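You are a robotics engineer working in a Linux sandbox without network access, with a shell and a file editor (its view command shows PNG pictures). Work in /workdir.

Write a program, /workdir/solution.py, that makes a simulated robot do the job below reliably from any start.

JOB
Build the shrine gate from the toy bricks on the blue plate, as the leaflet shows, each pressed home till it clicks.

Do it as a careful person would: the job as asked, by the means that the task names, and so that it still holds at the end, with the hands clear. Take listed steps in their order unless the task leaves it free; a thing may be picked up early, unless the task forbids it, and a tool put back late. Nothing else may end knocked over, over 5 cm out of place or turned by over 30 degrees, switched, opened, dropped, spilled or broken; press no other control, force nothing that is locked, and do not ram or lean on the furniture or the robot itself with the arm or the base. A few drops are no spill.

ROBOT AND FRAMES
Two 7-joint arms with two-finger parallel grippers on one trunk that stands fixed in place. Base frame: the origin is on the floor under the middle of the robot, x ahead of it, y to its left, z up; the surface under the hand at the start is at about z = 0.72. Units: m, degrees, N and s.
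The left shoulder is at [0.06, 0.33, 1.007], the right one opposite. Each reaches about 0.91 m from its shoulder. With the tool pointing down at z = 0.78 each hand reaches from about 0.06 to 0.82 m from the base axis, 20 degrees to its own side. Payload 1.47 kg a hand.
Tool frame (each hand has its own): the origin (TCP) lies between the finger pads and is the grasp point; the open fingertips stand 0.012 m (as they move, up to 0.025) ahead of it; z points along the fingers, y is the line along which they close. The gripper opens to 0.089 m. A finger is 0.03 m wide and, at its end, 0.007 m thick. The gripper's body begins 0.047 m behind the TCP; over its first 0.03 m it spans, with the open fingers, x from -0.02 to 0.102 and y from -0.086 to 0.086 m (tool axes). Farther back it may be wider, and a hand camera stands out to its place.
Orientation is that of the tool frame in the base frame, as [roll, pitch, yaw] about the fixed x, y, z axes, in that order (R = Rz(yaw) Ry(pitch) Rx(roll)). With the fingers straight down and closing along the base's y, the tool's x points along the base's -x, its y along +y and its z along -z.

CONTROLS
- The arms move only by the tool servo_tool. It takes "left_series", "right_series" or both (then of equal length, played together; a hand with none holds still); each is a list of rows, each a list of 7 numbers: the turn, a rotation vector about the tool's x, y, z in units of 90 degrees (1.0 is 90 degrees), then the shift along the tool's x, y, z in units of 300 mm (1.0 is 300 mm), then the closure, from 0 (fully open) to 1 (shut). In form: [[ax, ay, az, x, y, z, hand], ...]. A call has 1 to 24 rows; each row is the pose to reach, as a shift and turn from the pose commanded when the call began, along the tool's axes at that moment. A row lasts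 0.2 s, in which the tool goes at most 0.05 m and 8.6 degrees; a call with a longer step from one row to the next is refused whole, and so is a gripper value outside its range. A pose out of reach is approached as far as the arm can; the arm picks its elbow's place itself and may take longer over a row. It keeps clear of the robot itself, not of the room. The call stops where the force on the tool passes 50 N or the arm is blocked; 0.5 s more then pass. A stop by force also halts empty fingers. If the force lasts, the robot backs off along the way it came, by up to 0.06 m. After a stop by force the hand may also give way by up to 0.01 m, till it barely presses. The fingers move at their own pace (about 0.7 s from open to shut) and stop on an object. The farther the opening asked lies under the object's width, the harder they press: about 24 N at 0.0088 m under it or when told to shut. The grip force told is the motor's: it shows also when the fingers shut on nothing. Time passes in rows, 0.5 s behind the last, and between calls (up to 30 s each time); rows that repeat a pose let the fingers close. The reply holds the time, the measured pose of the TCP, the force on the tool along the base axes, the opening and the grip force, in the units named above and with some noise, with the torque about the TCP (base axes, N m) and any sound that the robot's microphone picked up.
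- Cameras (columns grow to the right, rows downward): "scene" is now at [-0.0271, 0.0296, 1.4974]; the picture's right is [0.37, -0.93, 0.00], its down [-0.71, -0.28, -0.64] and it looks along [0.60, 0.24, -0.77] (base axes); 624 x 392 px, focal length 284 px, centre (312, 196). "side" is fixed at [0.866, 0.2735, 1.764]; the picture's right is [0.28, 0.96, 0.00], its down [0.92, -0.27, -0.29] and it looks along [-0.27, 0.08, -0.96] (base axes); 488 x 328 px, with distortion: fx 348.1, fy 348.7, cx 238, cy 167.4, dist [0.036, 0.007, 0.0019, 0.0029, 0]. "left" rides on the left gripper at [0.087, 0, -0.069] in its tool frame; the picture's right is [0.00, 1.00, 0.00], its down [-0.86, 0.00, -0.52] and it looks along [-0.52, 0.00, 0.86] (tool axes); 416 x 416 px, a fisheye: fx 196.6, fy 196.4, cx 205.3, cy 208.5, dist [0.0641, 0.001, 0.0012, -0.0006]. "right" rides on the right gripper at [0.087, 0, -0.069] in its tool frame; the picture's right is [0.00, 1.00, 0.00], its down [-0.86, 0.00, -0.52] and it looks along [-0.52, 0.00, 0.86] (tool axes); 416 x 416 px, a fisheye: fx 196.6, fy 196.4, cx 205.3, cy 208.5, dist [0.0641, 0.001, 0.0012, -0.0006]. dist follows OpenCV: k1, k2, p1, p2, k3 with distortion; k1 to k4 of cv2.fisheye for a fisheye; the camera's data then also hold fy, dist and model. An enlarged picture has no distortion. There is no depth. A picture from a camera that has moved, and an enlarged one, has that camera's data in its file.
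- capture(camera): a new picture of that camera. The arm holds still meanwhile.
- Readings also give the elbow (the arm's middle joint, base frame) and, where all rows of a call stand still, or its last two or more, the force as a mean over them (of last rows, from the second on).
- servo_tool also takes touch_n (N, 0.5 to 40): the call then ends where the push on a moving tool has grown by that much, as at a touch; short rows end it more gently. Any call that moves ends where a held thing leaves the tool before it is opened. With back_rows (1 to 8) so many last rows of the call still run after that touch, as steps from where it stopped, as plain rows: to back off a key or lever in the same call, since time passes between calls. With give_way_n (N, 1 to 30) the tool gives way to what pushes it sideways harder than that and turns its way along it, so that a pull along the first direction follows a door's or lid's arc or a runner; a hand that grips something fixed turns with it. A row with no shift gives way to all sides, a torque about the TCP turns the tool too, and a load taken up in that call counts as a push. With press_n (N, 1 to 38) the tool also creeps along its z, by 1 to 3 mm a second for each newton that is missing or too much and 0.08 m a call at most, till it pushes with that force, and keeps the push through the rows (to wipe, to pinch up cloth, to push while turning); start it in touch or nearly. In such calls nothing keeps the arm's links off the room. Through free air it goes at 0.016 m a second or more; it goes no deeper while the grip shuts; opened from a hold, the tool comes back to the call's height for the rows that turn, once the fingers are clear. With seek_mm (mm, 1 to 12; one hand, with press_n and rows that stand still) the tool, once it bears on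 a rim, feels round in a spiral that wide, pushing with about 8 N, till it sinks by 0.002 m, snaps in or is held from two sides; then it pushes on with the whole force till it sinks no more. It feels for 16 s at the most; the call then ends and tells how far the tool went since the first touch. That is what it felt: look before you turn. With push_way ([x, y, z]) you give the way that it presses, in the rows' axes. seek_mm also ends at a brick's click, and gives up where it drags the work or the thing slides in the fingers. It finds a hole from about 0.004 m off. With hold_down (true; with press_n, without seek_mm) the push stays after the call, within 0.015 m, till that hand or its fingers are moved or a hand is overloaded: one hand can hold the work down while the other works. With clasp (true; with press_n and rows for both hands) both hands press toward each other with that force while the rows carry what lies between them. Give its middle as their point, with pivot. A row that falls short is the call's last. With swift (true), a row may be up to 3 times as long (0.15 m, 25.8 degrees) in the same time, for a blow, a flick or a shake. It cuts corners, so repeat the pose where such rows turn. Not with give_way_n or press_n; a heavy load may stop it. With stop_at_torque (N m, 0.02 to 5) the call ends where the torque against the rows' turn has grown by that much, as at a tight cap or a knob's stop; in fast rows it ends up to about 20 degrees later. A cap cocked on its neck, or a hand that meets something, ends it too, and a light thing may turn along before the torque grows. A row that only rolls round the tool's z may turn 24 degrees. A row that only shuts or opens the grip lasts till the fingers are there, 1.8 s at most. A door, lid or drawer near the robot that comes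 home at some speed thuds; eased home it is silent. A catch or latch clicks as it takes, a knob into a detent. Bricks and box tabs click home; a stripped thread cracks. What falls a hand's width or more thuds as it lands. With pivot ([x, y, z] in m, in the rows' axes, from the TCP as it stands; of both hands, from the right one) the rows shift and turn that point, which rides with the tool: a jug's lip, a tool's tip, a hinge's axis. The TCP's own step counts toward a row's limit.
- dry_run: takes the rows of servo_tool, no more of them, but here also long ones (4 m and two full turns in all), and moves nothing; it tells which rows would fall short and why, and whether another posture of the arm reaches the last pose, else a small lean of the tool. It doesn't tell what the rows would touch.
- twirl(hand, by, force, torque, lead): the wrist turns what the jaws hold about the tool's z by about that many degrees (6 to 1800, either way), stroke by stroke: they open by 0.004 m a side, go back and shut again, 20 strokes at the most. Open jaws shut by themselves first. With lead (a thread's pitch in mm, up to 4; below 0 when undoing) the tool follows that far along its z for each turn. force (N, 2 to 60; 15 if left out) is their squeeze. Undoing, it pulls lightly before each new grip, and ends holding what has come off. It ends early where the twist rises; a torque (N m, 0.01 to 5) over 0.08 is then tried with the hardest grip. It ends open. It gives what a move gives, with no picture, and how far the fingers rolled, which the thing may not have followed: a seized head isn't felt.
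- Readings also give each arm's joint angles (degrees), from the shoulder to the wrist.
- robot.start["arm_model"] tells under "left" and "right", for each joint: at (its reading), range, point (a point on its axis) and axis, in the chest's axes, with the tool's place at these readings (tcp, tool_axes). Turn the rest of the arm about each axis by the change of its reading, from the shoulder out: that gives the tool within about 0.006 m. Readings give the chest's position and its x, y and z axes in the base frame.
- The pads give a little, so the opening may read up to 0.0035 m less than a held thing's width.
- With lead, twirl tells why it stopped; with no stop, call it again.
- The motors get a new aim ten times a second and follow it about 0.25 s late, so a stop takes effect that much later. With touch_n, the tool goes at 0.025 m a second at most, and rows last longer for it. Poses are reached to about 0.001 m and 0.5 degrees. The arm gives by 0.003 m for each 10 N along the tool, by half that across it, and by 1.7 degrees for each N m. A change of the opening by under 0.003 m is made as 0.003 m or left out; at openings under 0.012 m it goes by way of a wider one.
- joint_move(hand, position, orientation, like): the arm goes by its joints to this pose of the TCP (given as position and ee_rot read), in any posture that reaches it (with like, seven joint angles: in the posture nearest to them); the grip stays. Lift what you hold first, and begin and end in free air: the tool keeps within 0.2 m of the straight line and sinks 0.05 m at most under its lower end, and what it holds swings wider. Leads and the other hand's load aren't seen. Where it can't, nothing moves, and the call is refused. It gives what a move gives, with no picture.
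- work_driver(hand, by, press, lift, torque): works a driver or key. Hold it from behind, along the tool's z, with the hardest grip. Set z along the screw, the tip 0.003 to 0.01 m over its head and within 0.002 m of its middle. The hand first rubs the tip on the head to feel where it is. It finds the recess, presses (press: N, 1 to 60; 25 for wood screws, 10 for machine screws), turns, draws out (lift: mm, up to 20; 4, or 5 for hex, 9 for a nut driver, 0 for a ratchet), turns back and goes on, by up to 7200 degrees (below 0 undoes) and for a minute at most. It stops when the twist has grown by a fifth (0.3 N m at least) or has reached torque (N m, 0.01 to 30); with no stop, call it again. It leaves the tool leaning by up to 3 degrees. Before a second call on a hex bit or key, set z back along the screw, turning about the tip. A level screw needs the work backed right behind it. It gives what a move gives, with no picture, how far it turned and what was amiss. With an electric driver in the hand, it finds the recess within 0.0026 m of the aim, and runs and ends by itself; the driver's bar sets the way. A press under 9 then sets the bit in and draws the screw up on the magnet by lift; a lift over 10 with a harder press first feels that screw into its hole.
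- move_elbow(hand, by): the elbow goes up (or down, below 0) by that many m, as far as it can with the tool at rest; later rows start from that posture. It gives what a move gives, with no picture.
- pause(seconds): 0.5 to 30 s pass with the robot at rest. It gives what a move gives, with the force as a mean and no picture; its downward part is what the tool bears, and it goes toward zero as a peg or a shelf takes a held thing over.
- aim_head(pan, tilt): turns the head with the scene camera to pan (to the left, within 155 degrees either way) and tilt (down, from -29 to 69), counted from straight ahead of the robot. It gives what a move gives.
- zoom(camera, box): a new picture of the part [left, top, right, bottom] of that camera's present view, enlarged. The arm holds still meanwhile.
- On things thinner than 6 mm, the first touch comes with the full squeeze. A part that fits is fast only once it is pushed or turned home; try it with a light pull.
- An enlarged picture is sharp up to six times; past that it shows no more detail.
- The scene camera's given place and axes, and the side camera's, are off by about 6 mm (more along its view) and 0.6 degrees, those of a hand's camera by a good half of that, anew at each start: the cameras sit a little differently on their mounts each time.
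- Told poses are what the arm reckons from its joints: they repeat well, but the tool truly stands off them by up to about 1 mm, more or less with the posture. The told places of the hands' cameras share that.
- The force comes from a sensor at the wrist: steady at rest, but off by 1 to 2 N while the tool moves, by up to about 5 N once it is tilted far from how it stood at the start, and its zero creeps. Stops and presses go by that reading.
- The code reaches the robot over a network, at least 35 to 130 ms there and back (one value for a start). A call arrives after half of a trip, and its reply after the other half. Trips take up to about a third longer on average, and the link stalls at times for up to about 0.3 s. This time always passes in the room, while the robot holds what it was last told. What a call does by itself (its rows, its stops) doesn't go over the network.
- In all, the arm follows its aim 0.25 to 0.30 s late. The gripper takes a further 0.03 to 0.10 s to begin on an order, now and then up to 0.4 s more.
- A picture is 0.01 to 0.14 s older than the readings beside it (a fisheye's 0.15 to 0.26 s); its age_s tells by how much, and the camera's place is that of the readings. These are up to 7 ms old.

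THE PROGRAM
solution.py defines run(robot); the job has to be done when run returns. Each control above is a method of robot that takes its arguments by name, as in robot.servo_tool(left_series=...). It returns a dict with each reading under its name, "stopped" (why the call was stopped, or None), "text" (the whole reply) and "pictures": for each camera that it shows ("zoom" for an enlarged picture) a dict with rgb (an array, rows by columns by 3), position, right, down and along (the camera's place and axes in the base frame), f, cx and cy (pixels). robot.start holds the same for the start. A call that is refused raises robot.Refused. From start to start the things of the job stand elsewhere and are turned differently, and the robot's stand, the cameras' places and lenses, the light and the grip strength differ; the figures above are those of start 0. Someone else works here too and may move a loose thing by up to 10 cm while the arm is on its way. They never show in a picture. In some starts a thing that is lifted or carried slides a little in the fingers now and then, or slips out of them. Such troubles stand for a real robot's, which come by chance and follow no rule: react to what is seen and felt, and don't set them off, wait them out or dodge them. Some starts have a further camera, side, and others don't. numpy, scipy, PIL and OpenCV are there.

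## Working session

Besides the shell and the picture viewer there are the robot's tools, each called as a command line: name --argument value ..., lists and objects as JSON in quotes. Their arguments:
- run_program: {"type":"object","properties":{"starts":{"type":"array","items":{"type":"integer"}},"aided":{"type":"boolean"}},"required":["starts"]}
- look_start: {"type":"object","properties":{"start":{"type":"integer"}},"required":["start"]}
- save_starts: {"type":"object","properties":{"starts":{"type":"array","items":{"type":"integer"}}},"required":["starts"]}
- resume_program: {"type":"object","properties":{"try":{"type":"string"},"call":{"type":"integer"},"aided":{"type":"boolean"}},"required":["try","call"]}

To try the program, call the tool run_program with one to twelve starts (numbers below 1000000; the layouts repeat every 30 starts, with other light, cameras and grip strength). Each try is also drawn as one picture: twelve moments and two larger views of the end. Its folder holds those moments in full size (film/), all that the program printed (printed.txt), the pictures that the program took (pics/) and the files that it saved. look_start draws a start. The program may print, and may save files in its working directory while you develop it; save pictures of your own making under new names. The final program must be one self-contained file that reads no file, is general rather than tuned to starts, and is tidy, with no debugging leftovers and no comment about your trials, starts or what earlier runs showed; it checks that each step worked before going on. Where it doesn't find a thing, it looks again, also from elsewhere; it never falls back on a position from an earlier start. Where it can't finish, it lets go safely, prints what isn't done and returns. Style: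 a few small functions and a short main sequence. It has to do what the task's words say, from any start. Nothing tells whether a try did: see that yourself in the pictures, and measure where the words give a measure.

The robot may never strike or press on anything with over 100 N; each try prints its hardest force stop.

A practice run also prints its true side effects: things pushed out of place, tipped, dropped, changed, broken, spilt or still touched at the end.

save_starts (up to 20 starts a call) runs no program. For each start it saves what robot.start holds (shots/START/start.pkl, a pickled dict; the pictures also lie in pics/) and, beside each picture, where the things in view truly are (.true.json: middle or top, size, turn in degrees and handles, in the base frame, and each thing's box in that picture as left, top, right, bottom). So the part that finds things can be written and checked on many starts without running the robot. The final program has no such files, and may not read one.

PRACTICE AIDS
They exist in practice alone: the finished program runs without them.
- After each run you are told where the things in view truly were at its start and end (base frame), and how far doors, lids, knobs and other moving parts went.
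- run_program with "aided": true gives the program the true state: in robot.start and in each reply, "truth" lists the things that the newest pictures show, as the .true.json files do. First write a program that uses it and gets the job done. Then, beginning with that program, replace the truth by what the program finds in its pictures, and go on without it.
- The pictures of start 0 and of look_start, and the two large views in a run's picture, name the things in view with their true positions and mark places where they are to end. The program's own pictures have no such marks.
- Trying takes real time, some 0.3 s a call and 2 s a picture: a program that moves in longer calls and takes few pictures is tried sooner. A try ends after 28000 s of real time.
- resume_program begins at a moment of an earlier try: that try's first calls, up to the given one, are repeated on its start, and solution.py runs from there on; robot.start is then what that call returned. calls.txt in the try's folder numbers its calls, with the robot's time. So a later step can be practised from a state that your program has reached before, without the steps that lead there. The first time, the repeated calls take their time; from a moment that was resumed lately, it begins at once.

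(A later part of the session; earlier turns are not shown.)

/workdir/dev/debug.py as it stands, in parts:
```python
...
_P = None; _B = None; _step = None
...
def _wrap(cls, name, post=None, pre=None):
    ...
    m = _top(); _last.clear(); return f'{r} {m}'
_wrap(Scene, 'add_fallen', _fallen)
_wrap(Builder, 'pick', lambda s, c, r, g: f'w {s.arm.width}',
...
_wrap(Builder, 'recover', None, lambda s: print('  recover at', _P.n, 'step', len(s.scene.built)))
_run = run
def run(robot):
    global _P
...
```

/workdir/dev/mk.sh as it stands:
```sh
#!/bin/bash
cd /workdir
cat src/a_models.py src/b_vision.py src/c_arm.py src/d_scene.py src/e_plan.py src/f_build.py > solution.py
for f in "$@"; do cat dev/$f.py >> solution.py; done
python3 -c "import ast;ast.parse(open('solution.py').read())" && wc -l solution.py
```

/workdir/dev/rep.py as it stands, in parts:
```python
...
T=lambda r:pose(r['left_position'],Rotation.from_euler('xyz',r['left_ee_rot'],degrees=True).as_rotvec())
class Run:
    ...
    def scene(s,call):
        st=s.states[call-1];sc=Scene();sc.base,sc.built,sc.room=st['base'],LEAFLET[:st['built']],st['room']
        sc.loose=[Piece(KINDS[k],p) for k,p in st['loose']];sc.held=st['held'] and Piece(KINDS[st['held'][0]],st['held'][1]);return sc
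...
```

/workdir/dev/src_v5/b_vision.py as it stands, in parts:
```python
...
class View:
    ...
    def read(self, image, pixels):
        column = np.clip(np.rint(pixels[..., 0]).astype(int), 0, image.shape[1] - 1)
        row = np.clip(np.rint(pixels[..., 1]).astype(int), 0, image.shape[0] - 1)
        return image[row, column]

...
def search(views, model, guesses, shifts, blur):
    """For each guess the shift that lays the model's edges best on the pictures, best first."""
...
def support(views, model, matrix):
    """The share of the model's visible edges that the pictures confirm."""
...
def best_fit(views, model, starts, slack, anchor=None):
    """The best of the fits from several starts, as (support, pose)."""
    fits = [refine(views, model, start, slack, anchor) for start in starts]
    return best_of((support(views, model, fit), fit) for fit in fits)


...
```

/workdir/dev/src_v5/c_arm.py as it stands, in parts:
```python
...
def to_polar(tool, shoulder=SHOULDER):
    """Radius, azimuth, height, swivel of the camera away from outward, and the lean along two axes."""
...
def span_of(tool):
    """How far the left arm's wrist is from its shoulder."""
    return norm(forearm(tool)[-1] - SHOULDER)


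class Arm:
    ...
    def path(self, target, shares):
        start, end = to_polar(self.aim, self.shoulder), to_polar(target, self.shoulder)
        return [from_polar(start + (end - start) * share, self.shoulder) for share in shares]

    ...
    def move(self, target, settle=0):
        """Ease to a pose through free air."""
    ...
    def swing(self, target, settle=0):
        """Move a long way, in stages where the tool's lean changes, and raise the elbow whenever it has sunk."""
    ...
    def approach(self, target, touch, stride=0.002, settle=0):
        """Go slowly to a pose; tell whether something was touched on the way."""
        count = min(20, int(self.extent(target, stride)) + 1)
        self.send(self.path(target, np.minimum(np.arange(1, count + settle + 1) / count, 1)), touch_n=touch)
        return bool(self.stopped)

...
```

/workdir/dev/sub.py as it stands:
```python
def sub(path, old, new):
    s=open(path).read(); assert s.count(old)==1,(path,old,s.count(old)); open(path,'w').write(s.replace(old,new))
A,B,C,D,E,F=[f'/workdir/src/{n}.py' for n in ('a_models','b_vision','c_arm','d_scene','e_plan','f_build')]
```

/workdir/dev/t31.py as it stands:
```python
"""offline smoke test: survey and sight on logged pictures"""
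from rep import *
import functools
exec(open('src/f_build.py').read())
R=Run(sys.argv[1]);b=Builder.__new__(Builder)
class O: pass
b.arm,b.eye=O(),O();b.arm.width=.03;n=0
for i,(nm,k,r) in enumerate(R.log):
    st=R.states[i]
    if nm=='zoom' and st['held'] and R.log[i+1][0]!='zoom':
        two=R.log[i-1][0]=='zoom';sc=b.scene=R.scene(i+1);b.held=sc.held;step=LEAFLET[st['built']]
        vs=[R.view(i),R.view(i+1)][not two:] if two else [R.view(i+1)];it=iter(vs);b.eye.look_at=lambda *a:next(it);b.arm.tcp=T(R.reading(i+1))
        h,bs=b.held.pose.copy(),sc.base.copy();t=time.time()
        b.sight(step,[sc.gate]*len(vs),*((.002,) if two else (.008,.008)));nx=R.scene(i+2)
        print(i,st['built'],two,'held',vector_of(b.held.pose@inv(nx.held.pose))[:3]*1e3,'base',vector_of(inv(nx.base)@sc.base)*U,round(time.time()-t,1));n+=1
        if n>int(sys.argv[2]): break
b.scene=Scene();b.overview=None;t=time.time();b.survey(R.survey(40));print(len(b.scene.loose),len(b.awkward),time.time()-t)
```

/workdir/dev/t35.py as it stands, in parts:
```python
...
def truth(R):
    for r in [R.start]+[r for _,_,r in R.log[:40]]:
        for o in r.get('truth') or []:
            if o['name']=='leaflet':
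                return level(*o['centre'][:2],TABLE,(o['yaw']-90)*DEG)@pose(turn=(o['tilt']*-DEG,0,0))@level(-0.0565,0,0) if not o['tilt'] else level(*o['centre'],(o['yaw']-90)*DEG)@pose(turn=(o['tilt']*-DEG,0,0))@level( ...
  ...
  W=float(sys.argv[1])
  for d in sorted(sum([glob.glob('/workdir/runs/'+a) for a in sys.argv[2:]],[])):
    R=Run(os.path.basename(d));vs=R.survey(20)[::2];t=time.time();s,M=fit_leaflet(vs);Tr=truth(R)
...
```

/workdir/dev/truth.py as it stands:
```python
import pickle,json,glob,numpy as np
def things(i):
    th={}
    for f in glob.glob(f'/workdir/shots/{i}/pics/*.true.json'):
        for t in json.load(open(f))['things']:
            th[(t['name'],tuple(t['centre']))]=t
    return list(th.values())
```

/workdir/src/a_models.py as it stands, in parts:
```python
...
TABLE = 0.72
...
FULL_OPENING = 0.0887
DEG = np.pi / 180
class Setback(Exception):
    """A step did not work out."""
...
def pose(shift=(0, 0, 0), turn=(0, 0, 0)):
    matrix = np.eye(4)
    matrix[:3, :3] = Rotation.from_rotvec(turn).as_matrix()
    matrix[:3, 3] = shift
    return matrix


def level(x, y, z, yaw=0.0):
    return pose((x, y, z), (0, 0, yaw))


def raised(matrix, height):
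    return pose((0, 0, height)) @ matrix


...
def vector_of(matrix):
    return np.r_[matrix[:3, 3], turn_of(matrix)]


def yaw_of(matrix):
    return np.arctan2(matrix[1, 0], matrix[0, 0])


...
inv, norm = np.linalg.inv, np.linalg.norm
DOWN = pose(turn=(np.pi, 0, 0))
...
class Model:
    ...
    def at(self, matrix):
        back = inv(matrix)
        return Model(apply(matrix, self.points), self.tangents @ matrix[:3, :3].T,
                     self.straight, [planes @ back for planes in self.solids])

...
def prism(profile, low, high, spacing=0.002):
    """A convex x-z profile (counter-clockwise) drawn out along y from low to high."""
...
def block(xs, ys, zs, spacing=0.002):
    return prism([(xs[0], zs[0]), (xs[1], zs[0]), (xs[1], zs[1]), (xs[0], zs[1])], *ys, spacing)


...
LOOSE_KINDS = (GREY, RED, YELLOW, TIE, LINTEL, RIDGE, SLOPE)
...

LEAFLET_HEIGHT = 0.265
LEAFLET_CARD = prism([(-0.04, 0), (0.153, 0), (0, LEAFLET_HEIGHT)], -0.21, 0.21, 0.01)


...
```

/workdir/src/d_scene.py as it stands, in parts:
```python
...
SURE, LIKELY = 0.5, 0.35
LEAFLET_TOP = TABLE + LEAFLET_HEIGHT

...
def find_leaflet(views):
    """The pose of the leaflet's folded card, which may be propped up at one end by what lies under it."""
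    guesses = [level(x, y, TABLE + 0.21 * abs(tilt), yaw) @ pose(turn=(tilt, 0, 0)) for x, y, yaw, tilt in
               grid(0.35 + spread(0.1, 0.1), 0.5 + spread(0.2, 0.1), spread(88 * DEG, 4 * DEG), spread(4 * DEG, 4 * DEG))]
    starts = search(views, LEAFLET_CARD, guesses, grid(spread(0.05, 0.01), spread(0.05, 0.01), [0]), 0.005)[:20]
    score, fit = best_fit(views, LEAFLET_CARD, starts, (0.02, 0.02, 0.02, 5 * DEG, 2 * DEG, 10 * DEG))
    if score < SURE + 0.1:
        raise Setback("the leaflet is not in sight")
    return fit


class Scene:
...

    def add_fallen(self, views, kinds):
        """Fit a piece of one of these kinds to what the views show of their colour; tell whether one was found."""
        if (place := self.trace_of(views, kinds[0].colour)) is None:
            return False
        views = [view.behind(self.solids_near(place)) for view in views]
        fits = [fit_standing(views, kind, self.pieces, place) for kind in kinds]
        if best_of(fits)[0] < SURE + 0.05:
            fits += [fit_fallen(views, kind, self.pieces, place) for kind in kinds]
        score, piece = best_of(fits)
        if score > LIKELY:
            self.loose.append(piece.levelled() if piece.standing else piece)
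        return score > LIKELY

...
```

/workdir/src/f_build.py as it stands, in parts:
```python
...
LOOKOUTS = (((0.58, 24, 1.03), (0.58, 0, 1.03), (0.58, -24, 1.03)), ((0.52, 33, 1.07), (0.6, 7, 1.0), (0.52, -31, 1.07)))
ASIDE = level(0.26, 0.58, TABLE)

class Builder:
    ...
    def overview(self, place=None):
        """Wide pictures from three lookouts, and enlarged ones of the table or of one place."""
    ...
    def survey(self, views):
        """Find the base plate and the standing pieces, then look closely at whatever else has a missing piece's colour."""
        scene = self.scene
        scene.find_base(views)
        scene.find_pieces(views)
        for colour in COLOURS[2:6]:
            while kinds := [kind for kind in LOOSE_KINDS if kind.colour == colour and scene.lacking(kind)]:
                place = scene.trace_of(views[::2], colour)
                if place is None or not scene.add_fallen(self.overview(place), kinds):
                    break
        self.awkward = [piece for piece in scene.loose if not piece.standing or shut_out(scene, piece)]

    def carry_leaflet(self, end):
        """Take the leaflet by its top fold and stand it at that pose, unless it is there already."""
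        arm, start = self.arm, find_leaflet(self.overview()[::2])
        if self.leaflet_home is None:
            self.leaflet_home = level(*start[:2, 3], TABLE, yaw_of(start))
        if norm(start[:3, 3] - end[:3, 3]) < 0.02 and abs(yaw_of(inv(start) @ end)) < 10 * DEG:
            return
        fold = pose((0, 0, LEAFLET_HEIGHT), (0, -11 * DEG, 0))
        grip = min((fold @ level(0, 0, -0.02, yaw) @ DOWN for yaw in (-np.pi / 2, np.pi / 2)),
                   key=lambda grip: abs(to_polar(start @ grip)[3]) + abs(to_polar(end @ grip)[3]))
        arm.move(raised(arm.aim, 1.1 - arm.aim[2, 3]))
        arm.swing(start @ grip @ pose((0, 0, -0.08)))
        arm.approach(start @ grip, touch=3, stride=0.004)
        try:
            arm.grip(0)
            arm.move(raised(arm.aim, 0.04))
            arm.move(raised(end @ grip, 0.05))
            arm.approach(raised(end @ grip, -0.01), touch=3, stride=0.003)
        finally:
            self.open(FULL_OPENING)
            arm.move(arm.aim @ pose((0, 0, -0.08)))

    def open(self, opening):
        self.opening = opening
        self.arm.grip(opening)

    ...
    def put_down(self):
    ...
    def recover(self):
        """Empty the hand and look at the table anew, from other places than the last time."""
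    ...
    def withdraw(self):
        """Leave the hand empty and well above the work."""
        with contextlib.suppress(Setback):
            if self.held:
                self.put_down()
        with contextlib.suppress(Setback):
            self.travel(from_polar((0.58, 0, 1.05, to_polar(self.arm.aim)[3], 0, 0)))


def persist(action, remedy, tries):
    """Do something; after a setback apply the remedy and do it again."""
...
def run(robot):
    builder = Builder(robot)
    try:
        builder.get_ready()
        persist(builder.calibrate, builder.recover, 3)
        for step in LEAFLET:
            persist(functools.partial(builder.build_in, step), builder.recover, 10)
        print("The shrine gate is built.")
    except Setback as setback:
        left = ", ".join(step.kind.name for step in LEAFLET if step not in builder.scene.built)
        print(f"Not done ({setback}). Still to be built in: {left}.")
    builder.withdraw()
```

View /workdir/dev/m1.png

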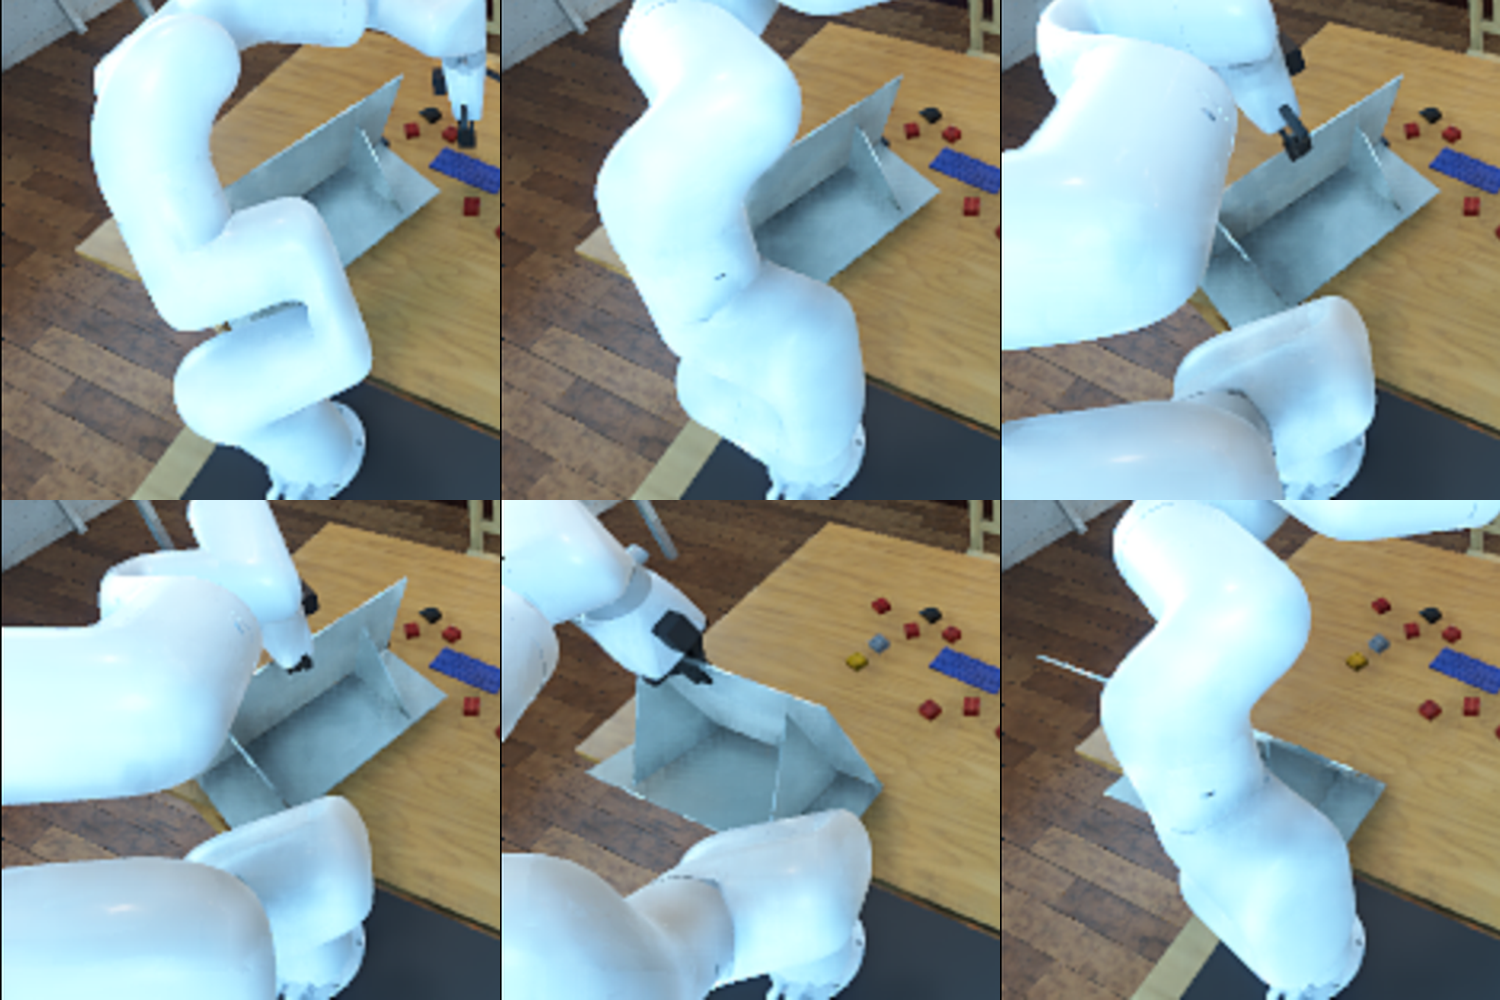

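```bash
cd /workdir; python3 - <<'E'
import sys; sys.path.insert(0,'dev')
from sub import *
sub(A,'''LEAFLET_HEIGHT = 0.265
LEAFLET_CARD = prism([(-0.04, 0), (0.153, 0), (0, LEAFLET_HEIGHT)], -0.21, 0.21, 0.01)
''','''CARD_TOP = pose((0, 0, 0.265), (0, -30 * DEG, 0))
CARD = (block((-0.0005, 0.0005), (-0.21, 0.21), (-0.306, 0), 0.015).at(CARD_TOP)
        + block((-0.04, 0.153), (-0.21, 0.21), (0, 0.001), 0.015))
''')
sub(D,"LEAFLET_TOP = TABLE + LEAFLET_HEIGHT","LEAFLET_TOP = TABLE + CARD_TOP[2, 3]")
sub(D,"search(views, LEAFLET_CARD,","search(views, CARD,")
sub(D,"best_fit(views, LEAFLET_CARD,","best_fit(views, CARD,")
sub(F,'''        fold = pose((0, 0, LEAFLET_HEIGHT), (0, -11 * DEG, 0))
        grip = min((fold @ level''','''        grip = min((CARD_TOP @ level''')
E
cat > dev/t36.py <<'E'
"""leaflet pose as in src"""
from t35 import *
import t3
t3.SURE=-1
for d in sorted(sum([glob.glob('/workdir/runs/'+a) for a in sys.argv[1:]],[])):
    R=Run(os.path.basename(d));vs=R.survey(20)[::2];t=time.time();M=find_leaflet(vs);s=support(vs,CARD,M);Tr=truth(R)
    print(os.path.basename(d),round(s,2),M[:2,3].round(3),round(yaw_of(M)/DEG),None if Tr is None else (((inv(M)@Tr@pose((0,0,.265)))[:3,3]*1e3-(0,0,265)).round(),round(yaw_of(inv(M)@Tr)/DEG)),round(time.time()-t,1))
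for x,y,yaw in ((.36,.49,68),(.26,.58,0),(.3,.6,0),(.3,.62,10),(.3,.64,10)):
    for s in (-1,1):
        g=level(x,y,TABLE,yaw*DEG)@CARD_TOP@level(0,0,-.02,s*np.pi/2)@DOWN
        print(x,y,yaw,s,to_polar(g)[3]/DEG,span_of(g),span_of(raised(g,.05)),span_of(g@pose((0,0,-.06))))
E
python3 dev/t36.py '030_start12[0156]' '030_start13[25]' 025_start105 017_start15 2>&1 | cut -c1-130
```

```text
017_start15 0.82 [0.36 0.49] 68 (array([-2.,  0.,  1.]), 0) 28.9
025_start105 0.87 [0.36 0.49] 68 (array([-2., -0., -0.]), 0) 30.0
030_start120 0.86 [0.32 0.57] 1 (array([ 1.,  0., -4.]), 0) 29.4
030_start121 0.88 [0.3  0.45] 16 (array([ 1., -0., -3.]), 0) 29.7
030_start125 0.92 [0.25 0.43] 4 (array([ 2., -2., -4.]), 0) 26.7
030_start126 0.91 [0.26 0.59] 2 (array([-0., -0., -4.]), 0) 28.0
030_start132 0.84 [0.26 0.39] -3 (array([ 5., -1.,  3.]), 0) 26.7
030_start135 0.78 [0.36 0.49] 68 (array([ 0.,  5., -3.]), 0) 21.5
0.36 0.49 68 -1 -51.13008276319388 0.24292133505518476 0.2760966777733535 0.26818013400264157
0.36 0.49 68 1 128.86991723680606 0.24292133505518448 0.27609667777335334 0.26818013400264157
0.26 0.58 0 -1 -139.96974072811028 0.24686328925651302 0.2805793970026299 0.2783795547746886
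0.26 0.58 0 1 40.030259271889676 0.24686328925651288 0.2805793970026299 0.2783795547746886
0.3 0.6 0 -1 -137.2025981617658 0.2727088569950096 0.3033173758664755 0.2975295172206173
0.3 0.6 0 1 42.79740183823418 0.2727088569950094 0.30331737586647545 0.2975295172206173
0.3 0.62 10 -1 -129.4226890963561 0.2720830638567593 0.3021092537058013 0.2921988648795714
0.3 0.62 10 1 50.577310903643884 0.2720830638567592 0.3021092537058013 0.2921988648795715
0.3 0.64 10 -1 -131.28880041273447 0.2876588406147439 0.31634947479120046 0.3064151004272586
0.3 0.64 10 1 48.71119958726551 0.2876588406147438 0.31634947479120046 0.30641510042725856
```

```bash
cd /workdir; python3 - <<'E'
import pickle,numpy as np
s,log,st=pickle.load(open('runs/033_start135/log.pkl','rb'))
for j in s['arm_model']['left']['joints'] if 'joints' in s['arm_model']['left'] else s['arm_model']['left']: print(j)
for n,k,r in log[30:41]:
    if 'left_position' in r: print(r['left_joint angles'],r['left_elbow'])
E
grep -n "FOLDED" src/*.py
```

```text
at
range
point
axis
slides
tcp
tool_axes
[-0.6, 11.8, 28.4, 85.6, -6.6, 72.0, 4.1] [0.165, 0.306, 1.2841]
[-22.5, -16.5, 18.0, 118.7, 3.5, 65.3, 61.3] [0.0331, 0.3009, 1.3019]
[-45.8, -44.3, 14.2, 142.3, 6.9, 69.3, 122.1] [-0.0482, 0.2001, 1.2519]
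[-46.0, -39.1, 16.3, 152.1, 7.8, 54.3, 122.2] [-0.0309, 0.215, 1.2659]
[-46.0, -40.4, 16.9, 152.8, 7.2, 53.1, 122.7] [-0.034, 0.2098, 1.2628]
[-46.4, -40.3, 15.0, 146.4, 7.1, 61.2, 121.7] [-0.034, 0.2109, 1.2629]
[-34.5, -38.3, -18.0, 142.9, -2.6, 66.8, 41.7] [-0.066, 0.263, 1.268]
[-34.6, -37.9, -18.6, 144.9, -2.8, 64.6, 40.8] [-0.0651, 0.264, 1.2689]
[-34.6, -38.0, -18.5, 145.0, -2.7, 64.5, 40.9] [-0.066, 0.264, 1.2691]
[-35.1, -40.2, -17.5, 133.4, -2.5, 78.0, 40.9] [-0.073, 0.256, 1.2632]
[-13.3, 10.7, -11.6, 97.0, 2.3, 60.6, -1.3] [0.16, 0.3641, 1.2849]
src/a_models.py:21:FOLDED, STRETCHED = 0.32, 0.643
src/e_plan.py:38:    return max(0, span - STRETCHED, FOLDED - span, 0.09 - scene.leaflet_gap(forearm(tool)))
```

```bash
cd /workdir; cat > dev/t37.py <<'E'
from rep import *
R=Run('033_start135');print(R.start['arm_model']['left']['range'])
for n,k,r in R.log[30:41]:
    if 'left_position' in r: print(round(span_of(T(r)),3),r['left_joint angles'][3],end='; ')
print()
for x,y,yaw in ((.36,.49,68),(.28,.62,0),(.28,.66,0),(.3,.68,20),(.28,.7,30),(.28,.66,-10)):
  print(x,y,yaw)
  for along in (0,-.04):
    print('   ',along,[(p,round(to_polar(g)[3]/DEG),round(span_of(g),3)) for p in (-30,-15,0,15,30) for g in [level(x,y,TABLE,yaw*DEG)@CARD_TOP@pose((0,along,-.015),(p*DEG,0,0))@level(0,0,0,np.pi/2)@DOWN]])
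E
python3 dev/t37.py | sed 's/np.float64//g'
```

```text
[[-175.0, 175.0], [-116.0, 118.0], [-175.0, 175.0], [-3.0, 181.0], [-175.0, 175.0], [-95.0, 178.0], [-175.0, 175.0]]
0.555 85.6; 0.437 118.7; 0.33 142.3; 0.282 152.1; 0.279 152.8; 0.311 146.4; 0.327 142.9; 0.318 144.9; 0.318 145.0; 0.373 133.4; 0.519 97.0; 
0.36 0.49 68
    0 [(-30, 121, (0.164)), (-15, 125, (0.199)), (0, 129, (0.245)), (15, 133, (0.294)), (30, 137, (0.344))]
    -0.04 [(-30, 126, (0.183)), (-15, 130, (0.223)), (0, 134, (0.273)), (15, 138, (0.326)), (30, 142, (0.379))]
0.28 0.62 0
    0 [(-30, 30, (0.397)), (-15, 34, (0.342)), (0, 38, (0.284)), (15, 42, (0.228)), (30, 46, (0.179))]
    -0.04 [(-30, 34, (0.362)), (-15, 38, (0.308)), (0, 42, (0.254)), (15, 46, (0.201)), (30, 51, (0.154))]
0.28 0.66 0
    0 [(-30, 26, (0.433)), (-15, 31, (0.376)), (0, 35, (0.317)), (15, 39, (0.259)), (30, 43, (0.208))]
    -0.04 [(-30, 30, (0.397)), (-15, 34, (0.342)), (0, 38, (0.284)), (15, 42, (0.228)), (30, 46, (0.179))]
0.3 0.68 20
    0 [(-30, 47, (0.401)), (-15, 51, (0.352)), (0, 55, (0.306)), (15, 59, (0.267)), (30, 63, (0.239))]
    -0.04 [(-30, 51, (0.37)), (-15, 56, (0.324)), (0, 60, (0.281)), (15, 64, (0.247)), (30, 68, (0.225))]
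0.28 0.7 30
    0 [(-30, 53, (0.388)), (-15, 57, (0.344)), (0, 61, (0.303)), (15, 65, (0.271)), (30, 69, (0.251))]
    -0.04 [(-30, 58, (0.359)), (-15, 62, (0.318)), (0, 66, (0.283)), (15, 70, (0.256)), (30, 74, (0.242))]
0.28 0.66 -10
    0 [(-30, 16, (0.457)), (-15, 21, (0.399)), (0, 25, (0.336)), (15, 29, (0.273)), (30, 33, (0.214))]
    -0.04 [(-30, 19, (0.42)), (-15, 23, (0.363)), (0, 27, (0.302)), (15, 31, (0.24)), (30, 36, (0.181))]
```

```bash
cd /workdir; sed -i 's/^ASIDE = level(0.26, 0.58, TABLE)/ASIDE = level(0.28, 0.6, TABLE)/' src/f_build.py; dev/mk.sh debug x_leaf
```

```text
1487 solution.py
```

resume_program --try "runs/030_start135" --call 20 --aided true

```text
start 135: the program ran to its end; ended at 207 s after 63 calls; force stops 0; side effects: none; picture: runs/034_start135/film.png
truly, at the start (base frame, m): blue base plate middle [0.625, 0.356, 0.725], turned 83.0 degrees; grey two-by-two brick middle [0.619, 0.565, 0.732], turned -108.0 degrees; grey two-by-two brick middle [0.492, 0.139, 0.732], turned -75.0 degrees; red two-by-two brick middle [0.729, 0.624, 0.732], turned -118.0 degrees; red two-by-two brick middle [0.534, 0.311, 0.732], turned -72.0 degrees; red two-by-two brick middle [0.501, 0.226, 0.732], turned -120.0 degrees; red two-by-eight building plate middle [0.563, 0.034, 0.725], turned -91.0 degrees; yellow two-by-two brick middle [0.556, 0.581, 0.732], turned -108.0 degrees; red two-by-two brick middle [0.702, 0.433, 0.732], turned -109.0 degrees; red two-by-two brick middle [0.682, 0.519, 0.732], turned 126.0 degrees; red two-by-eight brick middle [0.814, 0.113, 0.732], turned 83.0 degrees; black two-by-four brick middle [0.673, 0.204, 0.732], turned -97.0 degrees; black two-by-three sloped brick middle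 [0.717, 0.099, 0.732], turned -58.0 degrees; black two-by-three sloped brick middle [0.749, 0.508, 0.732], turned 61.0 degrees; leaflet middle [0.37, 0.546, 0.866], turned 158.0 degrees; toy box middle [0.29, -0.062, 0.809], turned 90.0 degrees
truly, at the end (base frame, m): blue base plate middle [0.625, 0.356, 0.725], turned 83.0 degrees; grey two-by-two brick middle [0.619, 0.565, 0.732], turned -108.0 degrees; grey two-by-two brick middle [0.492, 0.139, 0.732], turned -75.0 degrees; red two-by-two brick middle [0.54, 0.437, 0.732], turned -116.0 degrees; red two-by-two brick middle [0.729, 0.624, 0.732], turned -118.0 degrees; red two-by-two brick middle [0.534, 0.311, 0.732], turned -72.0 degrees; red two-by-two brick middle [0.501, 0.226, 0.732], turned -120.0 degrees; red two-by-eight building plate middle [0.563, 0.034, 0.725], turned -91.0 degrees; yellow two-by-two brick middle [0.565, 0.582, 0.732], turned -108.0 degrees; red two-by-two brick middle [0.702, 0.433, 0.732], turned -109.0 degrees; red two-by-two brick middle [0.682, 0.519, 0.732], turned 126.0 degrees; red two-by-eight brick middle [0.814, 0.113, 0.732], turned 83.0 degrees; black two-by-four brick middle [0.673, 0.204, 0.732], turned -97.0 degrees; black two-by-three sloped brick middle [0.717, 0.099, 0.732], turned -58.0 degrees; black two-by-three sloped brick middle [0.749, 0.508, 0.732], turned 61.0 degrees; letter block middle [0.32, -0.01, 0.741], turned 165.0 degrees
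-0.  -12.] [0.2, 0.2, -0.2] 0.0887 [-0.03, 0.02, -0.01] None
48 servo_ [ 640.   24. 1030.   -0.   -0.  -12.] [0.0, 0.2, -0.2] 0.0887 [-0.03, -0.01, -0.02] None
49 servo_ [ 580.   24. 1030.   -0.   -0.  -12.] [0.1, 0.3, -0.2] 0.0887 [-0.06, 0.01, -0.02] None
52 servo_ [ 580.    0. 1030.    0.    0.  -12.] [0.1, 0.3, 0.0] 0.0887 [-0.05, 0.01, -0.02] None
55 servo_ [ 581.  -24. 1030.   -0.   -0.  -12.] [0.2, 0.4, -0.1] 0.0887 [-0.07, 0.02, -0.02] None
leaflet [277.97 601.34 719.22   0.86   0.21  -0.23] []
58 servo_ [ 580.  -24. 1100.   -0.   -0.  -12.] [0.2, 0.3, -0.2] 0.0887 [-0.06, 0.01, -0.02] None
59 servo_ [ 453.   15. 1068.   17.  -12.  -15.] [0.4, 0.3, -0.2] 0.0887 [-0.06, 0.04, -0.04] None
60 servo_ [ 326.   55. 1037.   35.  -24.  -18.] [0.4, 0.4, -0.1] 0.0887 [-0.06, 0.04, -0.04] None
61 move_e [ 326.   55. 1038.   35.  -24.  -18.] [0.4, 0.4, -0.3] 0.0887 [-0.07, 0.02, -0.05] None
62 servo_ [ 327.   55. 1036.   35.  -24.  -18.] [0.3, 0.4, -0.2] 0.0887 [-0.06, 0.02, -0.04] None
63 servo_ [352.  49. 967.  40. -22. -20.] [0.4, 0.5, 0.0] 0.0887 [-0.09, 0.05, -0.05] None
64 servo_ [351.  49. 966.  40. -22. -20.] [0.1, -0.1, 0.0] 0.0032 [-0.11, 0.05, 0.0] None
65 servo_ [ 351.   49. 1007.   40.  -22.  -20.] [0.4, 0.5, -2.9] 0.0029 [-0.08, 0.16, -0.04] None
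66 servo_ [ 349.   29. 1018.  129.   19.  -23.] [0.5, -0.1, -2.9] 0.0029 [-0.14, 0.04, 0.0] None
67 servo_ [349.  29. 985. 129.  19. -24.] [0.4, 0.1, -2.2] 0.0032 [-0.09, -0.08, 0.0] stopped in row 13 (left
68 servo_ [349.  29. 986. 129.  19. -24.] [0.3, 0.1, -0.1] 0.0887 [-0.02, 0.03, 0.0] None
69 servo_ [ 318.   25. 1055.  133.   20.  -22.] [0.3, 0.0, -0.3] 0.0887 [0.01, 0.03, 0.0] None
70 servo_ [ 427.   25. 1047.  111.   14.  -15.] [0.2, -0.2, 0.1] 0.0887 [0.01, 0.0, -0.02] None
71 move_e [ 426.   25. 1047.  111.   14.  -15.] [0.1, 0.1, 0.0] 0.0887 [-0.03, 0.0, -0.02] None
72 servo_ [ 426.   25. 1046.  111.   14.  -15.] [0.1, 0.1, 0.0] 0.0887 [-0.03, 0.0, -0.01] None
73 servo_ [ 533.   24. 1038.   89.    7.   -7.] [0.0, 0.1, -0.1] 0.0887 [-0.04, -0.02, -0.02] None
74 servo_ [ 640.   24. 1030.   67.    0.    0.] [0.0, 0.0, 0.1] 0.0887 [-0.01, -0.01, -0.01] None
75 servo_ [ 580.   24. 1029.    0.   -0.  -12.] [0.2, 0.1, 0.0] 0.0887 [-0.04, 0.02, -0.01] None
78 servo_ [ 581.    0. 1030.   -0.   -0.  -12.] [0.2, 0.1, 0.0] 0.0887 [-0.04, 0.03, -0.01] None
81 servo_ [ 580.  -24. 1030.    0.    0.  -12.] [0.3, 0.3, 0.0] 0.0887 [-0.07, 0.04, -0.02] None
leaflet [370.26 490.08 728.23  -2.93  -3.31  67.34] []
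```

```bash
cd /workdir; python3 - <<'E'
import sys,re; sys.path.insert(0,'dev')
from sub import *
s=open(F).read()
a=s.index('    def carry_leaflet(self, end):');b=s.index('    def open(self, opening):')
s=s[:a]+'''    def carry_leaflet(self, start, end):
        """Pinch the leaflet's card at its top edge, lift it over the bricks and set it down."""
        arm = self.arm
        grip = min((CARD_TOP @ level(0, 0, -0.02, yaw) @ DOWN for yaw in (-np.pi / 2, np.pi / 2)),
                   key=lambda grip: abs(to_polar(start @ grip)[3]) + abs(to_polar(end @ grip)[3]))
        arm.move(raised(arm.aim, 1.1 - arm.aim[2, 3]))
        arm.swing(start @ grip @ pose((0, 0, -0.08)))
        arm.approach(start @ grip, touch=3, stride=0.004)
        arm.grip(0)
        with contextlib.suppress(Setback):
            arm.move(raised(arm.aim, 0.04))
            arm.move(raised(end @ grip, 0.05))
        arm.approach(raised(arm.aim, -0.06), touch=3, stride=0.003)
        self.open(FULL_OPENING)
        arm.move(arm.aim @ pose((0, 0, -0.08)))

    def stand_leaflet(self, end):
        """Move the leaflet till a look shows it at that pose. Keep in mind where it stood at first."""
        for _ in range(4):
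            start = find_leaflet(self.overview()[::2])
            if norm(start[:3, 3] - end[:3, 3]) < 0.025 and abs(yaw_of(inv(start) @ end)) < 10 * DEG:
                return
            if self.leaflet_home is None:
                self.leaflet_home = level(*start[:2, 3], TABLE, yaw_of(start))
            self.carry_leaflet(start, end)
        raise Setback("the leaflet does not stay where it is put")

    def uncover(self):
        """Pieces that a second look does not show either may lie under the leaflet, so stand that aside."""
        if any(map(self.scene.lacking, LOOSE_KINDS)):
            self.recover()
        if any(map(self.scene.lacking, LOOSE_KINDS)):
            self.stand_leaflet(ASIDE)
            self.survey(self.overview())

'''+s[b:]
open(F,'w').write(s)
sub(F,'''        """Leave the hand empty and well above the work."""
        with contextlib.suppress(Setback):
            if self.held:
                self.put_down()
''','''        """Leave the leaflet where it was, and the hand empty and well above the work."""
        with contextlib.suppress(Setback):
            if self.held:
                self.put_down()
            if self.leaflet_home is not None:
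                persist(functools.partial(self.stand_leaflet, self.leaflet_home), self.recover, 3)
''')
sub(F,'''        persist(builder.calibrate, builder.recover, 3)
''','''        persist(builder.calibrate, builder.recover, 3)
        persist(builder.uncover, builder.recover, 3)
''')
sub(D,"def add_fallen(","def add_stray(")
sub(F,"scene.add_fallen(","scene.add_stray(")
s=open('dev/debug.py').read().replace("'add_fallen'","'add_stray'")
s=s.replace("_run = run\n","_wrap(Builder, 'carry_leaflet', None, lambda s, a, b: print('carry', _P.n, (vector_of(a) * _U).round(), '->', (vector_of(b) * _U).round()))\n_run = run\n")
open('dev/debug.py','w').write(s)
E
sed -i 's/add_fallen/add_stray/g' dev/t2[0-9]*.py dev/t3[0-9].py; dev/mk.sh debug; python3 dev/t31.py 030_start131 1
```

```text
1491 solution.py
41 0 False held [ 0. -0. -0.] base [ 0.  0.  0.  0.  0. -0.] 0.8
48 0 True held [ 0. -0. -0.] base [ 0.  0.  0.  0.  0. -0.] 1.5
14 1 11.949326515197754
```

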